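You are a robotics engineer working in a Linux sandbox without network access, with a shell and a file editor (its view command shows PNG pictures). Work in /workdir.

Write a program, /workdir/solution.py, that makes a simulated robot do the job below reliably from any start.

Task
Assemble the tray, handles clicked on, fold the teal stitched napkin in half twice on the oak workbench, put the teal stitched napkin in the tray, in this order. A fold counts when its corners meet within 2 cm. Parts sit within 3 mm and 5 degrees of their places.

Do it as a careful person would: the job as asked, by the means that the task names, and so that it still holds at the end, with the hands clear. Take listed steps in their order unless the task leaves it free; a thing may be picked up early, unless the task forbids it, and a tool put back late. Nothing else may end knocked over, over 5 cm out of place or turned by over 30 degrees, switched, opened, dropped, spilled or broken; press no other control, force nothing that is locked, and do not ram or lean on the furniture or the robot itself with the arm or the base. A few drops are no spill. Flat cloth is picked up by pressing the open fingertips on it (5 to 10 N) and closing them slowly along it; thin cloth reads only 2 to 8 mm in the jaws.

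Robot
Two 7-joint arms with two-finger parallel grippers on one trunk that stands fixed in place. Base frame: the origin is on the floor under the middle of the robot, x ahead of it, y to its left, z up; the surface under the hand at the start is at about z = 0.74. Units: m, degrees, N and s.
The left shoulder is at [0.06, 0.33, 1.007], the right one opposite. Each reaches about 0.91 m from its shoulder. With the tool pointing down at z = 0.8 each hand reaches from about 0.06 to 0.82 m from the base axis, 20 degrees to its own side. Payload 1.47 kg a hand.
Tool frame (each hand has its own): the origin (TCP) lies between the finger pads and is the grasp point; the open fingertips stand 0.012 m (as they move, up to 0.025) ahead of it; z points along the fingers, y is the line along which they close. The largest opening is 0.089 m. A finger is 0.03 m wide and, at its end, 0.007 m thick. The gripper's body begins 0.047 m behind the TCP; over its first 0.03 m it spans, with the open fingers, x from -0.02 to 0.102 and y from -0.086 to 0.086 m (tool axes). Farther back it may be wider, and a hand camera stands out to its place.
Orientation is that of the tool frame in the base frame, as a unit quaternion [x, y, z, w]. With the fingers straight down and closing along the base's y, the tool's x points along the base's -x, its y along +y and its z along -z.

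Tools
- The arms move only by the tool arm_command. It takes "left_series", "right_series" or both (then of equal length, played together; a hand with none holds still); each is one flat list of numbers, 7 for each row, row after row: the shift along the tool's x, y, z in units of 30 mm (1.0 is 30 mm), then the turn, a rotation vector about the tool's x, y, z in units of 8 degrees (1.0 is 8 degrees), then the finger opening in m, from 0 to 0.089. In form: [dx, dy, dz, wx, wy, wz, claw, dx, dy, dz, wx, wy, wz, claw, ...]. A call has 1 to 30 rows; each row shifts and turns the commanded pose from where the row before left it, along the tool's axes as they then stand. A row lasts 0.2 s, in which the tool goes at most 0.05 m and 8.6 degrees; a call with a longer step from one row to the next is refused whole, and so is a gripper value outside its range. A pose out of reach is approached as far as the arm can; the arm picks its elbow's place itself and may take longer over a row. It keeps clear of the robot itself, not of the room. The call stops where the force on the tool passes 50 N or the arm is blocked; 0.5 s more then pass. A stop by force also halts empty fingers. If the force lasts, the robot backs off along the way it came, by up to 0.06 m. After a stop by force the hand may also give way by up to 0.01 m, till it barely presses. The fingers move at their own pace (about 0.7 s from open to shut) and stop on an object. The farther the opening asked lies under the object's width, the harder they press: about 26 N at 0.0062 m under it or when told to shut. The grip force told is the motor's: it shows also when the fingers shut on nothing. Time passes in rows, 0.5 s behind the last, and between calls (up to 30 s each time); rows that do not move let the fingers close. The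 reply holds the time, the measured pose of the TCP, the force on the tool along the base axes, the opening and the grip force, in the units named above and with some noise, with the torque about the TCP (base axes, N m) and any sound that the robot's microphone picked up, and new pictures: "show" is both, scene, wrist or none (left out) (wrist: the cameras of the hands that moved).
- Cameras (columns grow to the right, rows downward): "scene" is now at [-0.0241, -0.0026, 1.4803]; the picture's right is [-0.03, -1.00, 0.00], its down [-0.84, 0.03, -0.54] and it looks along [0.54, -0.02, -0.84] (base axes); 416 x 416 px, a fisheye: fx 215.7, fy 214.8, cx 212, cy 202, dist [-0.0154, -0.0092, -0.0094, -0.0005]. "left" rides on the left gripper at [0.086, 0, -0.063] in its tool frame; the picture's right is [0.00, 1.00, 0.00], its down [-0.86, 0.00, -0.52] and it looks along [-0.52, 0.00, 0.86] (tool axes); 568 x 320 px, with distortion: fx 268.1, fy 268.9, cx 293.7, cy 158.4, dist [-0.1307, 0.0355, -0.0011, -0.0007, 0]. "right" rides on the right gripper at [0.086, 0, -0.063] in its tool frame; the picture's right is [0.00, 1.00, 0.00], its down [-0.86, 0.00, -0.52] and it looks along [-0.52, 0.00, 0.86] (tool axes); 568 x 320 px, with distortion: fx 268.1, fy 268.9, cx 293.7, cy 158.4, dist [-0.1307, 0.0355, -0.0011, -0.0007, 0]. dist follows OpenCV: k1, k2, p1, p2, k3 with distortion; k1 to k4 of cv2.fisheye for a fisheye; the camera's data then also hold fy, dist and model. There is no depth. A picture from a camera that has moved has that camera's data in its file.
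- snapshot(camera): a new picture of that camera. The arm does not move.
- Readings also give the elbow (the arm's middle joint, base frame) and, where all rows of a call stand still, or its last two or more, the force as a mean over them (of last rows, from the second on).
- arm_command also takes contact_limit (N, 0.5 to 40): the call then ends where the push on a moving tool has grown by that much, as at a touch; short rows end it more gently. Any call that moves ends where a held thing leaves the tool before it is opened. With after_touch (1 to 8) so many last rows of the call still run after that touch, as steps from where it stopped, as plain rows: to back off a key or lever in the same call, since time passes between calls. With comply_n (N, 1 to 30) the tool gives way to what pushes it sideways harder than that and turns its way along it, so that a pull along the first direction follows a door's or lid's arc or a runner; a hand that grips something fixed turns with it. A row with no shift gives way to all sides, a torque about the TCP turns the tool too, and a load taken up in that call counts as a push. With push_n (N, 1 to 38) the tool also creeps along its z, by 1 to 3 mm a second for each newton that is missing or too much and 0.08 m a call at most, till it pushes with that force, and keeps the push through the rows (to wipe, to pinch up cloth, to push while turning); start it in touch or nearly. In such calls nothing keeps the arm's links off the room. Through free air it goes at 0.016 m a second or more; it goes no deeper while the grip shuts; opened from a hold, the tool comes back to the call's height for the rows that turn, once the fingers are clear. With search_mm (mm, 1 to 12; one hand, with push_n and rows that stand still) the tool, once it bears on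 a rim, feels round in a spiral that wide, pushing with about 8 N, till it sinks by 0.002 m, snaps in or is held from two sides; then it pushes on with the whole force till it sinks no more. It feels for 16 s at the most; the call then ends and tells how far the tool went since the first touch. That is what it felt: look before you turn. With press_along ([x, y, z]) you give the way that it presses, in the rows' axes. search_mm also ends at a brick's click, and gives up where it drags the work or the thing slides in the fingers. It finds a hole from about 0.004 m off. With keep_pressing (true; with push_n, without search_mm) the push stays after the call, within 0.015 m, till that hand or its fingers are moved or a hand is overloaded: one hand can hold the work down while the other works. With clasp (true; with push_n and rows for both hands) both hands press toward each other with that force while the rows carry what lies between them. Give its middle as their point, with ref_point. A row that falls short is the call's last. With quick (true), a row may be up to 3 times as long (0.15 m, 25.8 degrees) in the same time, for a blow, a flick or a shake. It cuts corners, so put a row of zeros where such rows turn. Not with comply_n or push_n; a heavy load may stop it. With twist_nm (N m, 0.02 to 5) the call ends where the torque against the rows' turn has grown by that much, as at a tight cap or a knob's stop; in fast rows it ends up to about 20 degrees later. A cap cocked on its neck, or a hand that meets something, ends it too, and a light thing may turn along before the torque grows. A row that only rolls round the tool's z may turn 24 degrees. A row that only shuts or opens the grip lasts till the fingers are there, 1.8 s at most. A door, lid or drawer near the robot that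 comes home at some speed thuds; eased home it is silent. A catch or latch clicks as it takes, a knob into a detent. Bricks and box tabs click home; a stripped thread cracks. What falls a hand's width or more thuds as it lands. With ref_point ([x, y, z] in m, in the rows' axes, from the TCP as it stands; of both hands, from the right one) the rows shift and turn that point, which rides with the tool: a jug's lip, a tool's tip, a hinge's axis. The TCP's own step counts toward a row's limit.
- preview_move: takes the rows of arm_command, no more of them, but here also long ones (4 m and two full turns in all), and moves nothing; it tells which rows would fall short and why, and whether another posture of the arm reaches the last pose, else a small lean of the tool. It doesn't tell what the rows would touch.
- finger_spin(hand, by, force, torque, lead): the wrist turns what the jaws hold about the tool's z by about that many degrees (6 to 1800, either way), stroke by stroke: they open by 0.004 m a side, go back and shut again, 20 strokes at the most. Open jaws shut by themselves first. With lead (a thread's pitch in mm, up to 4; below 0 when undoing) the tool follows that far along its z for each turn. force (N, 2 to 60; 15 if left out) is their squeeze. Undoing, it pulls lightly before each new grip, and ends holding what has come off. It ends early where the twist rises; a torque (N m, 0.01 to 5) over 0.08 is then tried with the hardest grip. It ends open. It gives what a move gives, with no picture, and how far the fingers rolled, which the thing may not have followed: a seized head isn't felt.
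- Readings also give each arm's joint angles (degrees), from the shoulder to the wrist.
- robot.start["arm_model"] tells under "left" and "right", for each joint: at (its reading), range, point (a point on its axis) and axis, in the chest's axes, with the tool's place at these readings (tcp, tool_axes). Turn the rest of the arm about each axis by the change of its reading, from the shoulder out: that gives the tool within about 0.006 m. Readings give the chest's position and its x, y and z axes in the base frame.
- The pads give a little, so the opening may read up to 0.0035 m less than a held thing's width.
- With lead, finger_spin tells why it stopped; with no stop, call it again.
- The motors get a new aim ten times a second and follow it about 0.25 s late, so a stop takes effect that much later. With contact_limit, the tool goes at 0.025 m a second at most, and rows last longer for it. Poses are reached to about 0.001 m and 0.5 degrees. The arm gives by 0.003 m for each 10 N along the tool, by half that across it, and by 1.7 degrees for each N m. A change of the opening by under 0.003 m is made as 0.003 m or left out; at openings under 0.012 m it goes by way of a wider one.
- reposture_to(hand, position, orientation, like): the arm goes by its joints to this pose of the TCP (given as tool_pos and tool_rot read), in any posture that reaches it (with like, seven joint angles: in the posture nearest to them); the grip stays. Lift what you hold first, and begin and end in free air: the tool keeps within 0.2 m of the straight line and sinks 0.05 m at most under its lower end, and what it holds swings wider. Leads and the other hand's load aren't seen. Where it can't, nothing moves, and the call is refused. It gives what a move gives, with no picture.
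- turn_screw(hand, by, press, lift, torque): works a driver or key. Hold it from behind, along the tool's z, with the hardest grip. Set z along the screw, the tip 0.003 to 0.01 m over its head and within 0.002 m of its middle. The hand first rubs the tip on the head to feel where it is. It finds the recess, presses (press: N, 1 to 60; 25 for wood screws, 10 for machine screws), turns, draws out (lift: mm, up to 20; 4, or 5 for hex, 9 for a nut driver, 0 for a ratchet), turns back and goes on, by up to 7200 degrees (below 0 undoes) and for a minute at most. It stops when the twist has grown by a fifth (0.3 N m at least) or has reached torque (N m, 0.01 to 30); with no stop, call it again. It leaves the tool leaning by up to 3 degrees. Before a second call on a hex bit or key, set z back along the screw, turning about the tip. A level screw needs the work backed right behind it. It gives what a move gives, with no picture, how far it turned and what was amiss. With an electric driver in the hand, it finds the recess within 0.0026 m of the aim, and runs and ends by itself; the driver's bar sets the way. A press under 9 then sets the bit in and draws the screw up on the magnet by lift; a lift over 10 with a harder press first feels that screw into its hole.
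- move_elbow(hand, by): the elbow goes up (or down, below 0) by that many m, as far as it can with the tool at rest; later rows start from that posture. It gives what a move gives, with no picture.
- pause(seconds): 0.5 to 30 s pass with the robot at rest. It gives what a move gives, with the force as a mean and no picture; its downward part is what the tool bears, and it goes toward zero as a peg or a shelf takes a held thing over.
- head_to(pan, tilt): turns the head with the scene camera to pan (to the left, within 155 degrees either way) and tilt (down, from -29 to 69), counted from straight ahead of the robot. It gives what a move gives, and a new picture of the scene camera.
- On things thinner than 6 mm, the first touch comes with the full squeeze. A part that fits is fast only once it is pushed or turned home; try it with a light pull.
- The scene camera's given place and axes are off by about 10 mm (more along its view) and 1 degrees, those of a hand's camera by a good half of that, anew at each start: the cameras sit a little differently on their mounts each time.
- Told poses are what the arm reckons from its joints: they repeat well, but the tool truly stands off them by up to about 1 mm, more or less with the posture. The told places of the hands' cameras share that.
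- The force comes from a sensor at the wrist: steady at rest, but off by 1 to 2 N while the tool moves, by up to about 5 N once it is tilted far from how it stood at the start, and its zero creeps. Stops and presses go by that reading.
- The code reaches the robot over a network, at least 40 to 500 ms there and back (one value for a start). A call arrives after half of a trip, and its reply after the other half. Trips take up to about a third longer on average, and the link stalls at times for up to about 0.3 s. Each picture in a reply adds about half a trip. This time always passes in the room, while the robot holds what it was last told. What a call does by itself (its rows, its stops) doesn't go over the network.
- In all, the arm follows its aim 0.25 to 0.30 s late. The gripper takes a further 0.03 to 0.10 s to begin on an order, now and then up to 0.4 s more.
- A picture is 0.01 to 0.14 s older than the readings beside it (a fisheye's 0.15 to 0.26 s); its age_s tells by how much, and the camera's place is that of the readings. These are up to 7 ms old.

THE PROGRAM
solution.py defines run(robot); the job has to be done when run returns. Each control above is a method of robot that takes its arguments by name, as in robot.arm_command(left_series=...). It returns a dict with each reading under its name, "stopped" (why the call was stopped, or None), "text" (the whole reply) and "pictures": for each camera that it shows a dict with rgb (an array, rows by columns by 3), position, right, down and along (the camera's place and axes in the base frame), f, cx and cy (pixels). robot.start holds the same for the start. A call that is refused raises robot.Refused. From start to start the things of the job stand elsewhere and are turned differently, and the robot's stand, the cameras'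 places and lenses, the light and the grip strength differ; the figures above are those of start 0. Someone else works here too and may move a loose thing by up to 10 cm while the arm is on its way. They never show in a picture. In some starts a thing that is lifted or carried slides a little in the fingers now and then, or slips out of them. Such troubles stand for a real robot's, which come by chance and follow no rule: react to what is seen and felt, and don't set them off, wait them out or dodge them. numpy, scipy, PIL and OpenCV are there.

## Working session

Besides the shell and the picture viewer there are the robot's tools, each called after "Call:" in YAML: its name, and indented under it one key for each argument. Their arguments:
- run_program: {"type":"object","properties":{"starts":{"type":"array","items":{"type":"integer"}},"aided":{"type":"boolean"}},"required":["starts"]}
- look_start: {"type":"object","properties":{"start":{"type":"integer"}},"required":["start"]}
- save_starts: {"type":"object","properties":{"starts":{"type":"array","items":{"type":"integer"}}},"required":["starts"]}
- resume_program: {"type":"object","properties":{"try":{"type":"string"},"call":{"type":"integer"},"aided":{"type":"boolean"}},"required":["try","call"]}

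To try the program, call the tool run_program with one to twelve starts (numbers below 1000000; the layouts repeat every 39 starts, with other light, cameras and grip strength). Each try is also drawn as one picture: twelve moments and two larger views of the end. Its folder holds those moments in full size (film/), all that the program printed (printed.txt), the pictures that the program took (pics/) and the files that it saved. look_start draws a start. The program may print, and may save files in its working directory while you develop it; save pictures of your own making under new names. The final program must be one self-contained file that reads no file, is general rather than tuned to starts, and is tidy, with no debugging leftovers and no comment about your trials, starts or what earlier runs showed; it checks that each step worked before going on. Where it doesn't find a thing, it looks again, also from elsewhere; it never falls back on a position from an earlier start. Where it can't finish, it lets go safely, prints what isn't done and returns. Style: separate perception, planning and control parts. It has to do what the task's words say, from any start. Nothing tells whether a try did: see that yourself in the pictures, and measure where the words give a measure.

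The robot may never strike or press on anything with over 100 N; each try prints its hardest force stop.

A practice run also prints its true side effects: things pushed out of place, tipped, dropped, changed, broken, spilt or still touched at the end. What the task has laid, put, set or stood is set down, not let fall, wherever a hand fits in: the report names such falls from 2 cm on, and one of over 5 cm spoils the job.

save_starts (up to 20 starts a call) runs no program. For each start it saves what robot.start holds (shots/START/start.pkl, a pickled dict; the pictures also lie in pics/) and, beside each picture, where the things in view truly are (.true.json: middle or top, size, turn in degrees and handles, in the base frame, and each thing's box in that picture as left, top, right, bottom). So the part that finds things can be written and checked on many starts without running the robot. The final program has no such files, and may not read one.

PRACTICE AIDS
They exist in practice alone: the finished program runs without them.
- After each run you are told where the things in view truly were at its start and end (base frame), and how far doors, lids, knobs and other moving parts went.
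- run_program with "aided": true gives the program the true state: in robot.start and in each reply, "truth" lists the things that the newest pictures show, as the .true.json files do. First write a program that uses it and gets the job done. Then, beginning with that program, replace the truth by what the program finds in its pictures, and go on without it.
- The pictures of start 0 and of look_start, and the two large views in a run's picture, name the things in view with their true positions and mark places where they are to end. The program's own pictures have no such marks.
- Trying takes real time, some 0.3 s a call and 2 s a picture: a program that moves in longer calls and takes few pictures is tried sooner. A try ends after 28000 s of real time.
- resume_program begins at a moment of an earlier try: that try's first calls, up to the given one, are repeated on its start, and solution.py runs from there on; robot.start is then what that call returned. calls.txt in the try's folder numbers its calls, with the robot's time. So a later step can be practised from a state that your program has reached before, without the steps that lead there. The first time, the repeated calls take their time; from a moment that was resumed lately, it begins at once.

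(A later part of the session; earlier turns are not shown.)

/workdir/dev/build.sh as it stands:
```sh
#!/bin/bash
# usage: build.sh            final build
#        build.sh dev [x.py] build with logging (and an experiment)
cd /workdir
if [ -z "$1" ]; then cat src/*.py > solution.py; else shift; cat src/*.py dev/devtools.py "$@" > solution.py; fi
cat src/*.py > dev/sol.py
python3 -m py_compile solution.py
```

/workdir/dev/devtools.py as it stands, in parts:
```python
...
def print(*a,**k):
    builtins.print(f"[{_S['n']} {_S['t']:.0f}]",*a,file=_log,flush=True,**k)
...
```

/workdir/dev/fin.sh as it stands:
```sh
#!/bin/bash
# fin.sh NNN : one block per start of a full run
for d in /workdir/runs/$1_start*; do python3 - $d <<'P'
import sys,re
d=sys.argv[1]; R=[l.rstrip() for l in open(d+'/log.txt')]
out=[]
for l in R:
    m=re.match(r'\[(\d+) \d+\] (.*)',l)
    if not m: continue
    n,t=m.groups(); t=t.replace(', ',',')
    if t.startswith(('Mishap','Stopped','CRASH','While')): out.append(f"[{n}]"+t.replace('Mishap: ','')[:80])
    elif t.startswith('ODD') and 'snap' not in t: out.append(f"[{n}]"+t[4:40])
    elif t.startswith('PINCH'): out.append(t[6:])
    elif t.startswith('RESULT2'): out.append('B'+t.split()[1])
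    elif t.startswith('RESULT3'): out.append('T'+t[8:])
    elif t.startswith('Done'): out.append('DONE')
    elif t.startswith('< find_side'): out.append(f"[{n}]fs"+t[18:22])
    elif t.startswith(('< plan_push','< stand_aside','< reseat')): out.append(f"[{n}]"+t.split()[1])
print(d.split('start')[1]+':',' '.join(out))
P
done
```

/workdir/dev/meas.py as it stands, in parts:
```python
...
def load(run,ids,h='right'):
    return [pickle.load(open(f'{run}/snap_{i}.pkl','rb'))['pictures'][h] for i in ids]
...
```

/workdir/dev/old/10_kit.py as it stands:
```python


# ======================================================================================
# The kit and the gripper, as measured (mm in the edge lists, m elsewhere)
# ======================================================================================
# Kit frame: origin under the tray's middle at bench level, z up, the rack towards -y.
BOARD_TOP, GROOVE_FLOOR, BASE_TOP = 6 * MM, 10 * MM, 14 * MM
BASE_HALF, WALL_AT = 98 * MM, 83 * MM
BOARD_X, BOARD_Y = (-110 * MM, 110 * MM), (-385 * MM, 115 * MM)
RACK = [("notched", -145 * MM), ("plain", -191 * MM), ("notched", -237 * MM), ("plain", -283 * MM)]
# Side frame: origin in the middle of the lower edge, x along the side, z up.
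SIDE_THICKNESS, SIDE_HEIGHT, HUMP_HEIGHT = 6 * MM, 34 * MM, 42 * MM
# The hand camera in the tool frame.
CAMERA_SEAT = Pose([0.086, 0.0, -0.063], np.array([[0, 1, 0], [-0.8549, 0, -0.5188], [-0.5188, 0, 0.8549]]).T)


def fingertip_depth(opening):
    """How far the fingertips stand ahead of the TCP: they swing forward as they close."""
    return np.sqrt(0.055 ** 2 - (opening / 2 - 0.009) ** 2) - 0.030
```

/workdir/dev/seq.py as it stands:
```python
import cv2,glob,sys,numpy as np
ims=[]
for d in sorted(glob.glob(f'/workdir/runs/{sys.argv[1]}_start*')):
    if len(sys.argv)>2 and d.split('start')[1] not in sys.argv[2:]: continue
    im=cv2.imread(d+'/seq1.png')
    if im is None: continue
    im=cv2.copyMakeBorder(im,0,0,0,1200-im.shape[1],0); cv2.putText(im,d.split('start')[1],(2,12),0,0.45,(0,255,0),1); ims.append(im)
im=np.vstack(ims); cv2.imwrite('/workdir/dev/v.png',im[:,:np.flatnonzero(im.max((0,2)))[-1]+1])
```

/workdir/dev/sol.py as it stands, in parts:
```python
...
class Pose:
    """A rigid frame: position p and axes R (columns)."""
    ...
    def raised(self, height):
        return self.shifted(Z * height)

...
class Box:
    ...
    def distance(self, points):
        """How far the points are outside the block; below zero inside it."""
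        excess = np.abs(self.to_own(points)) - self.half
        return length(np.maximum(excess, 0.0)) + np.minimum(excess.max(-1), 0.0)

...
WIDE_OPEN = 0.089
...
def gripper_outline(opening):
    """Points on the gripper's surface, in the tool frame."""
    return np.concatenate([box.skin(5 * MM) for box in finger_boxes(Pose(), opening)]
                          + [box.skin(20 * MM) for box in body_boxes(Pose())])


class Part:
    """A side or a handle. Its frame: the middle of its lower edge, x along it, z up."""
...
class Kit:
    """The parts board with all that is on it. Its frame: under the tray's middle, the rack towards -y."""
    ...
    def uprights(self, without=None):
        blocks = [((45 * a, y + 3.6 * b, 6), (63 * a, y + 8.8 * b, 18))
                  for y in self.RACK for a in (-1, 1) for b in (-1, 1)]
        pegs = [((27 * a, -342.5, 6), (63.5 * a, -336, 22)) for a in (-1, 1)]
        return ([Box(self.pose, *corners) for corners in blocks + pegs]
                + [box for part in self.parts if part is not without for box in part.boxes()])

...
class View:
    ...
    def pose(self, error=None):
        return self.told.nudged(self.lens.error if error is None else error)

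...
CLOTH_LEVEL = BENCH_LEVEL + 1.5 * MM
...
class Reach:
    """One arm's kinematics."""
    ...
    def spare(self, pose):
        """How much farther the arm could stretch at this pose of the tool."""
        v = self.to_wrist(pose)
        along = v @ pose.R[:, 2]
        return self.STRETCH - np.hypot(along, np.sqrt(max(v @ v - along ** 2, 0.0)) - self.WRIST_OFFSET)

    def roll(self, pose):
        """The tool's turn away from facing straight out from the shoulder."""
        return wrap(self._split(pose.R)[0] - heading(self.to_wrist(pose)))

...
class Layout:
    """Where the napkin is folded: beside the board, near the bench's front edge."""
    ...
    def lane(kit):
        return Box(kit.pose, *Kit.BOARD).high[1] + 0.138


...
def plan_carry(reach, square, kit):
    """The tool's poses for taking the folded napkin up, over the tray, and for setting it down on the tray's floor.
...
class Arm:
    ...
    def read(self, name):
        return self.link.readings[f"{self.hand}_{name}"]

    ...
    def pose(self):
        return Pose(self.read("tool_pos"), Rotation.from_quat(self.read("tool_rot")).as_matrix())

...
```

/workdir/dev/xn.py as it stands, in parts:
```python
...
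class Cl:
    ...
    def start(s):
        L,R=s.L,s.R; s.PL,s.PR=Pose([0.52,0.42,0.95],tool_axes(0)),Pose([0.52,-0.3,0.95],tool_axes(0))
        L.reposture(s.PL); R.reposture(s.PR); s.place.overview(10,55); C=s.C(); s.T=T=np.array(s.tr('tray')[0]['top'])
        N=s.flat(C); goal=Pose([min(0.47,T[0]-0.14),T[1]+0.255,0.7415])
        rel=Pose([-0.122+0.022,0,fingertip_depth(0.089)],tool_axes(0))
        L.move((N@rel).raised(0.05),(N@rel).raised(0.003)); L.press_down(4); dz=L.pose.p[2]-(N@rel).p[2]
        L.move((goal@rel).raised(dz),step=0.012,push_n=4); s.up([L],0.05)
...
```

```bash
cd /workdir; grep -n "^def keeps_clear" -A6 src/*.py; grep -n "^class Part" -A32 src/10_kit.py | tail -24; cat > /tmp/c.py <<'E'
import pickle,sys
exec(open('/workdir/dev/sol.py').read())
st=pickle.load(open('/workdir/shots/0/start.pkl','rb'))
R={h:Reach(st,h) for h in('left','right')}
class Sq: pass
for tx,ty in [(0.588,0.025),(0.588,-0.175),(0.688,0.025),(0.688,-0.175),(0.638,-0.075)]:
    kit=Kit(Pose([tx,ty,0.74]))
    for s in kit.sides: s.pose=kit.pose@s.home if hasattr(s,'home') else kit.pose@s.seat
    for seat in Kit.SEATS:
        kit.handles.append(Part('handle',kit.pose@seat,seat))
    sq=Sq(); sq.frame=Pose([0.42,Layout.lane(kit)-0.06,CLOTH_LEVEL])
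    for h in R:
        r=plan_carry(R[h],sq,kit)
        print(tx,ty,h,'roll',round(R[h].roll(r[2])),'yaw',round(r[2].yaw),'spare',[round(R[h].spare(p)*1000) for p in r],'clear',[round(1000*min(b.distance(r[2].raised(-dz)(gripper_outline(op))).min() for b in kit.uprights()),1) for op,dz in((WIDE_OPEN,0),(0.05,0))], np.round((r[2].p-kit.pose.p)*1000))
E
python3 /tmp/c.py
```

```text
src/00_head.py:156:def keeps_clear(points, boxes, margin):
src/00_head.py-157-    """Whether all the points are at least the margin away from all the boxes."""
src/00_head.py-158-    low, high = points.min(0) - margin, points.max(0) + margin
src/00_head.py-159-    return not any((box.low < high).all() and (box.high > low).all() and box.distance(points).min() < margin
src/00_head.py-160-                   for box in boxes)
44-    def __init__(self, kind, pose, place=None):
45-        self.kind, self.pose, self.place = kind, pose, place
46-        self.fitted = self.held = self.clicked = False
47-        self.misses = 0
48-        self.outline = np.concatenate([box.skin(6 * MM) for box in self.boxes(Pose())])
49-        self.thickness = 10 * MM if kind == "handle" else 6 * MM
50-        self.centre = Z * 17 * MM
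51-
52-    def boxes(self, pose=None):
53-        return [Box(pose or self.pose, *corners) for corners in self.SHAPES[self.kind]]
54-
55-    @property
56-    def middle(self):
57-        return self.pose(self.centre)
58-
59-
60-class Kit:
61-    """The parts board with all that is on it. Its frame: under the tray's middle, the rack towards -y."""
62-
63-    BOARD, BASE = ((-110, -385, 0), (110, 115, 6)), ((-106, -106, 6), (106, 106, 14))
64-    RACK, LEVELS = (-145, -191, -237, -283), (0, 6, 10, 14)
65-    FLOOR, WALL_AT, WALL_TOP = 14 * MM, 83 * MM, 44 * MM
66-    SEATS = (Pose([0, 0.083, 0.034]), Pose([0, -0.083, 0.034]))
67-Traceback (most recent call last):
  File "/tmp/c.py", line 8, in <module>
    for s in kit.sides: s.pose=kit.pose@s.home if hasattr(s,'home') else kit.pose@s.seat
                                                                                  ^^^^^^
AttributeError: 'Part' object has no attribute 'seat'
```

```bash
cd /workdir; sed -i "s/kit.pose@s.home if hasattr(s,'home') else kit.pose@s.seat/kit.pose@s.place/" /tmp/c.py; python3 /tmp/c.py
```

```text
0.588 0.025 left roll -16 yaw -45 spare [354, 104, 127] clear [np.float64(8.3), np.float64(8.3)] [-7. 13. 30.]
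0.588 0.025 right roll 11 yaw 45 spare [83, 81, 103] clear [np.float64(7.7), np.float64(7.7)] [-13.  -7.  30.]
0.588 -0.175 left roll -2 yaw -45 spare [249, -11, 8] clear [np.float64(8.3), np.float64(8.3)] [-7. 13. 30.]
0.588 -0.175 right roll 29 yaw 45 spare [238, 163, 188] clear [np.float64(7.7), np.float64(7.7)] [-13.  -7.  30.]
0.688 0.025 left roll -20 yaw -45 spare [354, 19, 38] clear [np.float64(8.3), np.float64(8.3)] [-7. 13. 30.]
0.688 0.025 right roll 15 yaw 45 spare [83, -1, 18] clear [np.float64(7.7), np.float64(7.7)] [-13.  -7.  30.]
0.688 -0.175 left roll -7 yaw -45 spare [249, -85, -68] clear [np.float64(8.3), np.float64(8.3)] [-7. 13. 30.]
0.688 -0.175 right roll 31 yaw 45 spare [238, 71, 92] clear [np.float64(7.7), np.float64(7.7)] [-13.  -7.  30.]
0.638 -0.075 left roll -11 yaw -45 spare [310, 13, 32] clear [np.float64(8.3), np.float64(8.3)] [-7. 13. 30.]
0.638 -0.075 right roll 21 yaw 45 spare [164, 86, 107] clear [np.float64(7.7), np.float64(7.7)] [-13.  -7.  30.]
```

```bash
cd /workdir; : > dev/queue.txt; dev/build.sh dev dev/x_f.py; python3 -m py_compile solution.py
```

```text
(no output)
```

Call:
run_program:
  starts: [1016,1017,1019,1020,1022,1023,1025,1026,1028,1029,1031,1032]
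  aided: true

```text
start 1016: the program ran to its end; ended at 562 s after 322 calls; force stops 0; side effects: none; picture: runs/072_start1016/film.png
truly, at the start (base frame, m): notched tray side middle [0.638, -0.27, 0.767], turned 0.0 degrees; plain tray side middle [0.638, -0.316, 0.763], turned 0.0 degrees; notched tray side middle [0.638, -0.362, 0.767], turned 0.0 degrees; plain tray side middle [0.638, -0.408, 0.763], turned 0.0 degrees; brass handle middle [0.73, -0.445, 0.75], turned 35.0 degrees; brass handle middle [0.558, -0.462, 0.75], turned 84.0 degrees; teal stitched napkin middle [0.661, 0.178, 0.741], its own corners [[0.826, 0.109, 0.741], [0.735, 0.335, 0.742], [0.505, 0.246, 0.741], [0.596, 0.019, 0.743]], 100% lying open; oak workbench top [0.648, -0.44, 0.74], turned -90.0 degrees; tray top [0.638, -0.125, 0.754], turned -90.0 degrees; napkin tray middle [0.638, -0.125, 0.75], turned -90.0 degrees
truly, at the end (base frame, m): notched tray side middle [0.412, -0.059, 0.761], turned 0.0 degrees; plain tray side middle [0.412, -0.282, 0.743], turned 2.0 degrees; notched tray side middle [0.638, -0.362, 0.767], turned 0.0 degrees; plain tray side middle [0.638, -0.408, 0.763], turned 0.0 degrees; brass handle middle [0.558, -0.462, 0.75], turned 84.0 degrees; teal stitched napkin middle [0.661, 0.178, 0.741], its own corners [[0.826, 0.109, 0.741], [0.735, 0.335, 0.742], [0.505, 0.246, 0.741], [0.596, 0.019, 0.743]], 100% lying open; oak workbench top [0.648, -0.44, 0.74], turned -90.0 degrees; tray top [0.638, -0.125, 0.754], turned -90.0 degrees; tray parts board middle [0.638, -0.26, 0.751], turned -90.0 degrees

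start 1017: the program ran to its end; ended at 723 s after 329 calls; force stops 0; side effects: none; picture: runs/072_start1017/film.png
truly, at the start (base frame, m): notched tray side middle [0.688, -0.22, 0.767], turned 0.0 degrees; plain tray side middle [0.688, -0.266, 0.763], turned 0.0 degrees; notched tray side middle [0.688, -0.312, 0.767], turned 0.0 degrees; plain tray side middle [0.688, -0.358, 0.763], turned 0.0 degrees; brass handle middle [0.72, -0.547, 0.744], turned -5.0 degrees; teal stitched napkin middle [0.707, 0.209, 0.741], its own corners [[0.837, 0.085, 0.741], [0.833, 0.329, 0.742], [0.586, 0.328, 0.741], [0.59, 0.084, 0.743]], 100% lying open; oak workbench top [0.698, -0.39, 0.74], turned -90.0 degrees; tray top [0.688, -0.075, 0.754], turned -90.0 degrees
truly, at the end (base frame, m): notched tray side middle [0.691, 0.009, 0.771], turned 0.0 degrees; plain tray side middle [0.774, -0.074, 0.767], turned 90.0 degrees; notched tray side middle [0.69, -0.157, 0.771], turned 0.0 degrees; plain tray side middle [0.607, -0.074, 0.767], turned 90.0 degrees; teal stitched napkin middle [0.684, -0.06, 0.762], its own corners [[0.647, -0.127, 0.754], [0.634, -0.121, 0.756], [0.64, -0.132, 0.755], [0.644, -0.124, 0.755]], 24% lying open; oak workbench top [0.698, -0.39, 0.74], turned -90.0 degrees; tray top [0.69, -0.074, 0.754], turned -90.0 degrees; tray parts board middle [0.689, -0.209, 0.751], turned -90.0 degrees

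start 1019: the program ran to its end; ended at 739 s after 360 calls; force stops 0; side effects: none; picture: runs/072_start1019/film.png
truly, at the start (base frame, m): notched tray side middle [0.588, -0.17, 0.767], turned 0.0 degrees; plain tray side middle [0.588, -0.216, 0.763], turned 0.0 degrees; notched tray side middle [0.588, -0.262, 0.767], turned 0.0 degrees; plain tray side middle [0.588, -0.308, 0.763], turned 0.0 degrees; brass handle middle [0.693, -0.371, 0.75], turned 72.0 degrees; brass handle middle [0.604, -0.414, 0.749], turned 12.0 degrees; teal stitched napkin middle [0.557, 0.253, 0.741], its own corners [[0.713, 0.165, 0.741], [0.649, 0.401, 0.742], [0.41, 0.339, 0.741], [0.474, 0.103, 0.743]], 100% lying open; oak workbench top [0.598, -0.34, 0.74], turned -90.0 degrees; tray top [0.588, -0.025, 0.754], turned -90.0 degrees; tray parts board middle [0.588, -0.16, 0.751], turned -90.0 degrees; napkin tray middle [0.588, -0.025, 0.75], turned -90.0 degrees
truly, at the end (base frame, m): notched tray side middle [0.59, 0.06, 0.771], turned 0.0 degrees; plain tray side middle [0.673, -0.024, 0.767], turned 90.0 degrees; notched tray side middle [0.59, -0.107, 0.771], turned 0.0 degrees; plain tray side middle [0.506, -0.024, 0.767], turned 90.0 degrees; teal stitched napkin middle [0.588, -0.022, 0.76], its own corners [[0.542, -0.087, 0.754], [0.531, -0.075, 0.757], [0.531, -0.085, 0.755], [0.528, -0.076, 0.755]], 25% lying open; oak workbench top [0.598, -0.34, 0.74], turned -90.0 degrees; tray top [0.589, -0.024, 0.754], turned -90.0 degrees; tray parts board middle [0.589, -0.159, 0.751], turned -90.0 degrees

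start 1020: the program ran to its end; ended at 769 s after 340 calls; force stops 0; side effects: none; picture: runs/072_start1020/film.png
truly, at the start (base frame, m): notched tray side middle [0.588, -0.17, 0.767], turned 0.0 degrees; plain tray side middle [0.588, -0.216, 0.763], turned 0.0 degrees; notched tray side middle [0.588, -0.262, 0.767], turned 0.0 degrees; plain tray side middle [0.588, -0.308, 0.763], turned 0.0 degrees; brass handle middle [0.668, -0.368, 0.75], turned -106.0 degrees; brass handle middle [0.539, -0.411, 0.749], turned -173.0 degrees; teal stitched napkin middle [0.559, 0.245, 0.741], its own corners [[0.686, 0.118, 0.741], [0.688, 0.362, 0.742], [0.441, 0.367, 0.741], [0.439, 0.123, 0.743]], 100% lying open; oak workbench top [0.598, -0.34, 0.74], turned -90.0 degrees; tray top [0.588, -0.025, 0.754], turned -90.0 degrees; napkin tray middle [0.588, -0.025, 0.75], turned -90.0 degrees
truly, at the end (base frame, m): notched tray side middle [0.59, 0.06, 0.771], turned 0.0 degrees; plain tray side middle [0.673, -0.023, 0.767], turned 90.0 degrees; notched tray side middle [0.59, -0.106, 0.771], turned 0.0 degrees; plain tray side middle [0.506, -0.023, 0.767], turned 90.0 degrees; teal stitched napkin middle [0.586, -0.017, 0.76], its own corners [[0.529, -0.074, 0.754], [0.526, -0.071, 0.758], [0.527, -0.08, 0.755], [0.532, -0.073, 0.755]], 25% lying open; oak workbench top [0.598, -0.34, 0.74], turned -90.0 degrees; tray top [0.589, -0.024, 0.754], turned -90.0 degrees; tray parts board middle [0.588, -0.159, 0.751], turned -90.0 degrees

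start 1022: the program ran to its end; ended at 645 s after 344 calls; force stops 0; side effects: none; picture: runs/072_start1022/film.png
truly, at the start (base frame, m): notched tray side middle [0.688, -0.22, 0.767], turned 0.0 degrees; plain tray side middle [0.688, -0.266, 0.763], turned 0.0 degrees; notched tray side middle [0.688, -0.312, 0.767], turned 0.0 degrees; plain tray side middle [0.688, -0.358, 0.763], turned 0.0 degrees; brass handle middle [0.747, -0.391, 0.75], turned 167.0 degrees; brass handle middle [0.593, -0.392, 0.75], turned -5.0 degrees; teal stitched napkin middle [0.663, 0.224, 0.741], its own corners [[0.819, 0.137, 0.741], [0.754, 0.372, 0.742], [0.515, 0.309, 0.741], [0.581, 0.074, 0.743]], 100% lying open; oak workbench top [0.698, -0.39, 0.74], turned -90.0 degrees; tray top [0.688, -0.075, 0.754], turned -90.0 degrees; tray parts board middle [0.688, -0.21, 0.751], turned -90.0 degrees; napkin tray middle [0.688, -0.075, 0.75], turned -90.0 degrees
truly, at the end (base frame, m): notched tray side middle [0.69, 0.008, 0.771], turned 0.0 degrees; plain tray side middle [0.773, -0.076, 0.767], turned 90.0 degrees; notched tray side middle [0.69, -0.159, 0.771], turned 0.0 degrees; plain tray side middle [0.606, -0.076, 0.767], turned 90.0 degrees; teal stitched napkin middle [0.689, -0.07, 0.759], its own corners [[0.632, -0.128, 0.755], [0.632, -0.128, 0.759], [0.627, -0.132, 0.756], [0.632, -0.128, 0.755]], 27% lying open; oak workbench top [0.698, -0.39, 0.74], turned -90.0 degrees; tray top [0.689, -0.075, 0.754], turned -90.0 degrees; tray parts board middle [0.689, -0.209, 0.751], turned -90.0 degrees

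start 1023: the program ran to its end; ended at 1970 s after 952 calls; force stops 0; side effects: none; picture: runs/072_start1023/film.png
truly, at the start (base frame, m): notched tray side middle [0.638, -0.17, 0.767], turned 0.0 degrees; plain tray side middle [0.638, -0.216, 0.763], turned 0.0 degrees; notched tray side middle [0.638, -0.262, 0.767], turned 0.0 degrees; plain tray side middle [0.638, -0.308, 0.763], turned 0.0 degrees; brass handle middle [0.679, -0.122, 0.758], turned -66.0 degrees; brass handle middle [0.636, -0.13, 0.756], turned -69.0 degrees; teal stitched napkin middle [0.619, 0.284, 0.741], its own corners [[0.781, 0.208, 0.741], [0.7, 0.438, 0.742], [0.466, 0.359, 0.741], [0.547, 0.128, 0.743]], 100% lying open; oak workbench top [0.648, -0.34, 0.74], turned -90.0 degrees; tray top [0.638, -0.025, 0.754], turned -90.0 degrees
truly, at the end (base frame, m): notched tray side middle [0.639, 0.057, 0.771], turned 0.0 degrees; plain tray side middle [0.723, -0.026, 0.767], turned 90.0 degrees; notched tray side middle [0.641, -0.11, 0.771], turned 0.0 degrees; plain tray side middle [0.557, -0.027, 0.767], turned 90.0 degrees; teal stitched napkin middle [0.643, -0.026, 0.76], its own corners [[0.592, -0.088, 0.754], [0.579, -0.077, 0.761], [0.584, -0.089, 0.756], [0.585, -0.081, 0.756]], 26% lying open; oak workbench top [0.648, -0.34, 0.74], turned -90.0 degrees; tray top [0.64, -0.026, 0.754], turned -90.0 degrees

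start 1025: the program ran to its end; ended at 630 s after 356 calls; force stops 0; side effects: none; picture: runs/072_start1025/film.png
truly, at the start (base frame, m): notched tray side middle [0.638, -0.12, 0.767], turned 0.0 degrees; plain tray side middle [0.638, -0.166, 0.763], turned 0.0 degrees; notched tray side middle [0.638, -0.212, 0.767], turned 0.0 degrees; plain tray side middle [0.638, -0.258, 0.763], turned 0.0 degrees; brass handle middle [0.76, -0.385, 0.744], turned 28.0 degrees; brass handle middle [0.546, -0.341, 0.75], turned -95.0 degrees; teal stitched napkin middle [0.658, 0.313, 0.741], its own corners [[0.801, 0.205, 0.741], [0.768, 0.447, 0.742], [0.523, 0.416, 0.741], [0.556, 0.175, 0.743]], 100% lying open; oak workbench top [0.648, -0.29, 0.74], turned -90.0 degrees; tray top [0.638, 0.025, 0.754], turned -90.0 degrees; napkin tray middle [0.638, 0.025, 0.75], turned -90.0 degrees
truly, at the end (base frame, m): notched tray side middle [0.64, 0.109, 0.771], turned 0.0 degrees; plain tray side middle [0.723, 0.025, 0.767], turned 90.0 degrees; notched tray side middle [0.64, -0.058, 0.771], turned 0.0 degrees; plain tray side middle [0.556, 0.025, 0.767], turned 90.0 degrees; brass handle middle [0.64, -0.058, 0.792], turned 180.0 degrees; brass handle middle [0.64, 0.109, 0.792], turned -180.0 degrees; teal stitched napkin middle [0.641, 0.023, 0.76], its own corners [[0.581, 0.076, 0.754], [0.588, 0.086, 0.758], [0.577, 0.082, 0.755], [0.587, 0.081, 0.755]], 25% lying open; oak workbench top [0.648, -0.29, 0.74], turned -90.0 degrees; tray top [0.639, 0.025, 0.754], turned -90.0 degrees

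start 1026: the program ran to its end; ended at 684 s after 332 calls; force stops 0; side effects: none; picture: runs/072_start1026/film.png
truly, at the start (base frame, m): notched tray side middle [0.688, -0.27, 0.767], turned 0.0 degrees; plain tray side middle [0.688, -0.316, 0.763], turned 0.0 degrees; notched tray side middle [0.688, -0.362, 0.767], turned 0.0 degrees; plain tray side middle [0.688, -0.408, 0.763], turned 0.0 degrees; brass handle middle [0.745, -0.5, 0.75], turned -105.0 degrees; brass handle middle [0.567, -0.49, 0.748], turned 24.0 degrees; teal stitched napkin middle [0.642, 0.208, 0.741], its own corners [[0.715, 0.045, 0.741], [0.803, 0.273, 0.742], [0.574, 0.364, 0.741], [0.486, 0.137, 0.743]], 100% lying open; oak workbench top [0.698, -0.44, 0.74], turned -90.0 degrees; tray top [0.688, -0.125, 0.754], turned -90.0 degrees
truly, at the end (base frame, m): notched tray side middle [0.69, -0.04, 0.771], turned 0.0 degrees; plain tray side middle [0.773, -0.123, 0.767], turned 90.0 degrees; notched tray side middle [0.69, -0.207, 0.771], turned 0.0 degrees; plain tray side middle [0.607, -0.123, 0.767], turned 90.0 degrees; teal stitched napkin middle [0.691, -0.122, 0.76], its own corners [[0.644, -0.193, 0.755], [0.632, -0.171, 0.76], [0.631, -0.181, 0.755], [0.63, -0.177, 0.755]], 25% lying open; oak workbench top [0.698, -0.44, 0.74], turned -90.0 degrees; tray top [0.69, -0.124, 0.754], turned -90.0 degrees; tray parts board middle [0.689, -0.26, 0.751], turned -90.0 degrees

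start 1028: the program ran to its end; ended at 669 s after 353 calls; force stops 0; side effects: none; picture: runs/072_start1028/film.png
truly, at the start (base frame, m): notched tray side middle [0.688, -0.27, 0.767], turned 0.0 degrees; plain tray side middle [0.688, -0.316, 0.763], turned 0.0 degrees; notched tray side middle [0.688, -0.362, 0.767], turned 0.0 degrees; plain tray side middle [0.688, -0.408, 0.763], turned 0.0 degrees; brass handle middle [0.722, -0.49, 0.75], turned 109.0 degrees; brass handle middle [0.666, -0.491, 0.75], turned 20.0 degrees; teal stitched napkin middle [0.674, 0.175, 0.741], its own corners [[0.836, 0.099, 0.741], [0.755, 0.329, 0.742], [0.521, 0.249, 0.741], [0.602, 0.019, 0.743]], 100% lying open; oak workbench top [0.698, -0.44, 0.74], turned -90.0 degrees; tray top [0.688, -0.125, 0.754], turned -90.0 degrees; tray parts board middle [0.688, -0.26, 0.751], turned -90.0 degrees; napkin tray middle [0.688, -0.125, 0.75], turned -90.0 degrees
truly, at the end (base frame, m): notched tray side middle [0.69, -0.04, 0.771], turned 0.0 degrees; plain tray side middle [0.773, -0.123, 0.767], turned 90.0 degrees; notched tray side middle [0.69, -0.206, 0.771], turned 0.0 degrees; plain tray side middle [0.607, -0.123, 0.767], turned 90.0 degrees; teal stitched napkin middle [0.682, -0.109, 0.763], its own corners [[0.639, -0.172, 0.755], [0.636, -0.173, 0.764], [0.639, -0.179, 0.757], [0.639, -0.172, 0.758]], 24% lying open; oak workbench top [0.698, -0.44, 0.74], turned -90.0 degrees; tray top [0.69, -0.123, 0.754], turned -90.0 degrees; tray parts board middle [0.689, -0.259, 0.751], turned -90.0 degrees

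start 1029: the program ran to its end; ended at 746 s after 397 calls; force stops 0; side effects: none; picture: runs/072_start1029/film.png
truly, at the start (base frame, m): notched tray side middle [0.688, -0.22, 0.767], turned 0.0 degrees; plain tray side middle [0.688, -0.266, 0.763], turned 0.0 degrees; notched tray side middle [0.688, -0.312, 0.767], turned 0.0 degrees; plain tray side middle [0.688, -0.358, 0.763], turned 0.0 degrees; brass handle middle [0.775, -0.421, 0.75], turned 64.0 degrees; brass handle middle [0.573, -0.417, 0.749], turned 170.0 degrees; teal stitched napkin middle [0.639, 0.217, 0.741], its own corners [[0.785, 0.112, 0.741], [0.746, 0.353, 0.742], [0.502, 0.317, 0.741], [0.54, 0.076, 0.743]], 100% lying open; oak workbench top [0.698, -0.39, 0.74], turned -90.0 degrees; tray top [0.688, -0.075, 0.754], turned -90.0 degrees; napkin tray middle [0.688, -0.075, 0.75], turned -90.0 degrees
truly, at the end (base frame, m): notched tray side middle [0.69, 0.008, 0.771], turned 0.0 degrees; plain tray side middle [0.773, -0.076, 0.767], turned 90.0 degrees; notched tray side middle [0.69, -0.159, 0.771], turned 0.0 degrees; plain tray side middle [0.607, -0.076, 0.767], turned 90.0 degrees; teal stitched napkin middle [0.689, -0.074, 0.761], its own corners [[0.645, -0.144, 0.755], [0.631, -0.124, 0.756], [0.633, -0.135, 0.755], [0.638, -0.137, 0.755]], 24% lying open; oak workbench top [0.698, -0.39, 0.74], turned -90.0 degrees; tray top [0.69, -0.075, 0.754], turned -90.0 degrees; tray parts board middle [0.689, -0.209, 0.751], turned -90.0 degrees

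start 1031: the program ran to its end; ended at 670 s after 355 calls; force stops 0; side effects: none; picture: runs/072_start1031/film.png
truly, at the start (base frame, m): notched tray side middle [0.638, -0.12, 0.767], turned 0.0 degrees; plain tray side middle [0.638, -0.166, 0.763], turned 0.0 degrees; notched tray side middle [0.638, -0.212, 0.767], turned 0.0 degrees; plain tray side middle [0.638, -0.258, 0.763], turned 0.0 degrees; brass handle middle [0.724, -0.347, 0.75], turned -95.0 degrees; brass handle middle [0.549, -0.373, 0.748], turned -100.0 degrees; teal stitched napkin middle [0.645, 0.323, 0.741], its own corners [[0.758, 0.183, 0.741], [0.786, 0.426, 0.742], [0.54, 0.457, 0.741], [0.513, 0.214, 0.743]], 100% lying open; oak workbench top [0.648, -0.29, 0.74], turned -90.0 degrees; tray top [0.638, 0.025, 0.754], turned -90.0 degrees; napkin tray middle [0.638, 0.025, 0.75], turned -90.0 degrees
truly, at the end (base frame, m): notched tray side middle [0.64, 0.111, 0.771], turned 0.0 degrees; plain tray side middle [0.723, 0.028, 0.767], turned 90.0 degrees; notched tray side middle [0.64, -0.056, 0.771], turned 0.0 degrees; plain tray side middle [0.557, 0.028, 0.767], turned 90.0 degrees; brass handle middle [0.64, 0.111, 0.792], turned 180.0 degrees; brass handle middle [0.64, -0.055, 0.792], turned 180.0 degrees; teal stitched napkin middle [0.651, 0.037, 0.762], its own corners [[0.601, 0.101, 0.759], [0.6, 0.096, 0.77], [0.592, 0.096, 0.762], [0.598, 0.093, 0.764]], 24% lying open; oak workbench top [0.648, -0.29, 0.74], turned -90.0 degrees; tray top [0.64, 0.027, 0.754], turned -90.0 degrees

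start 1032: the program ran to its end; ended at 817 s after 427 calls; force stops 0; side effects: none; picture: runs/072_start1032/film.png
truly, at the start (base frame, m): notched tray side middle [0.688, -0.27, 0.767], turned 0.0 degrees; plain tray side middle [0.688, -0.316, 0.763], turned 0.0 degrees; notched tray side middle [0.688, -0.362, 0.767], turned 0.0 degrees; plain tray side middle [0.688, -0.408, 0.763], turned 0.0 degrees; brass handle middle [0.751, -0.511, 0.75], turned -48.0 degrees; brass handle middle [0.69, -0.47, 0.75], turned -42.0 degrees; teal stitched napkin middle [0.652, 0.189, 0.741], its own corners [[0.82, 0.129, 0.741], [0.717, 0.35, 0.742], [0.492, 0.248, 0.741], [0.595, 0.027, 0.743]], 100% lying open; oak workbench top [0.698, -0.44, 0.74], turned -90.0 degrees; tray top [0.688, -0.125, 0.754], turned -90.0 degrees
truly, at the end (base frame, m): plain tray side middle [0.773, -0.124, 0.767], turned 90.0 degrees; notched tray side middle [0.69, -0.207, 0.771], turned 0.0 degrees; plain tray side middle [0.607, -0.124, 0.767], turned 90.0 degrees; teal stitched napkin middle [0.692, -0.121, 0.761], its own corners [[0.641, -0.181, 0.755], [0.635, -0.177, 0.759], [0.64, -0.191, 0.755], [0.638, -0.177, 0.757]], 26% lying open; oak workbench top [0.698, -0.44, 0.74], turned -90.0 degrees; tray top [0.69, -0.124, 0.754], turned -90.0 degrees; tray parts board middle [0.689, -0.259, 0.751], turned -90.0 degrees
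```

```bash
cd /workdir; dev/fin.sh 072 | sed 's/a handle slipped out of the fingers/hs/g' | cut -c1-700; grep -h SHOWN runs/072*/log.txt | cut -d' ' -f3- | tr '\n' ';'; python3 dev/seq.py 072
```

```text
1016: [36]a plain side slipped out of the fingers. [52]fs0.87 [58]fs0.87 [62]stand_aside [62]plan_push [77]fs1.00 [83]fs0.97 [94]stand_aside [104]fs1.05 [110]fs1.07 [120]the left hand missed a plain side. [138]fs0.81 [144]fs0.85 [153]{'left hand out of reach,approached  [154]{'left hand out of reach,approached  [154]the arm fell short of a pose. [174]fs0.81 [180]fs0.85 [192]{'left hand out of reach,approached  [193]{'left hand out of reach,approached  [193]the arm fell short of a pose. [213]fs0.82 [214]{'right hand out of reach,approached [215]{'right hand out of reach,approached [218]{'right hand out of reach,approached [220]{'right hand out of reach,approached [221]{'right hand out of reac
1017: w5.3 2.4/0.00 B9 T14 [[-11,5,2],[-5,-7,1],[2,-2,0],[-1,2,1]] z39 at [-7,13] w [5.6] DONE
1019: [79]reseat w4.3 2.4/0.14 B15 T18 [[-4,6,3],[-4,-4,1],[7,-6,0],[-7,5,1]] z33 at [0,1] w [4.8] DONE
1020: [128]the fingers missed a handle. w6.5 w4.9 2.3/0.01 B11 T10 [[-4,3,4],[-3,-7,1],[-1,-1,0],[2,1,1]] z31 at [-3,6] w [4.2] DONE
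1022: w5.2 3.0/0.01 B8 T7 [[0,0,4],[-5,-4,1],[0,0,0],[0,0,0]] z28 at [0,4] w [5.6] DONE
1023: [44]hs. [256]a notched side did not go home. [379]a notched side did not go home. [497]a notched side did not go home. [623]a notched side did not go home. w3.9 2.3/0.03 B13 T18 [[-10,7,6],[-5,-5,1],[3,-4,-1],[-4,3,1]] z31 at [2,2] w [4.4] DONE
1025: [58]reseat w4.8 2.3/0.00 B10 T13 [[4,7,4],[-7,4,1],[-3,-3,0],[3,3,1]] z30 at [2,-2] w [4.8] DONE
1026: w6.8 w2.4 2.4/0.00 B12 T26 [[-5,14,5],[-6,4,0],[7,-8,0],[-7,8,0]] z36 at [0,2] w [4.0] DONE
1028: w4.8 2.4/0.00 B13 T10 [[-3,-1,8],[0,-7,1],[0,0,-1],[0,0,2]] z40 at [-8,14] w [4.0] DONE
1029: [137]hs. [225]hs. w6.8 w4.4 2.4/0.00 B20 T24 [[-10,17,1],[-8,6,0],[4,-3,0],[-3,4,0]] z33 at [-1,0] w [5.6] DONE
1031: w2.7 2.4/0.01 B10 T12 [[1,-1,8],[-7,-1,0],[2,4,-3],[-1,-4,2]] z38 at [11,8] w [5.2] DONE
1032: [142]hs. [215]hs. [256]hs. w4.8 2.4/0.00 B17 T15 [[-4,2,3],[1,-12,-1],[2,-2,-1],[-1,2,1]] z33 at [1,2] w [6.0] DONE
SHOWN 411 352 1.0 0.0;SHOWN 442 378 1.0 0.01;SHOWN 422 359 1.0 0.03;SHOWN 426 364 1.0 0.0;SHOWN 432 375 1.0 0.02;SHOWN 413 357 1.0 0.01;SHOWN 424 366 1.0 0.02;SHOWN 443 382 1.0 0.02;SHOWN 433 360 1.0 0.0;SHOWN 419 361 1.0 0.02;SHOWN 442 375 1.0 0.02;[ WARN:0@0.010] global loadsave.cpp:275 findDecoder imread_('/workdir/runs/072_start1016/seq1.png'): can't open/read file: check file path/integrity
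```

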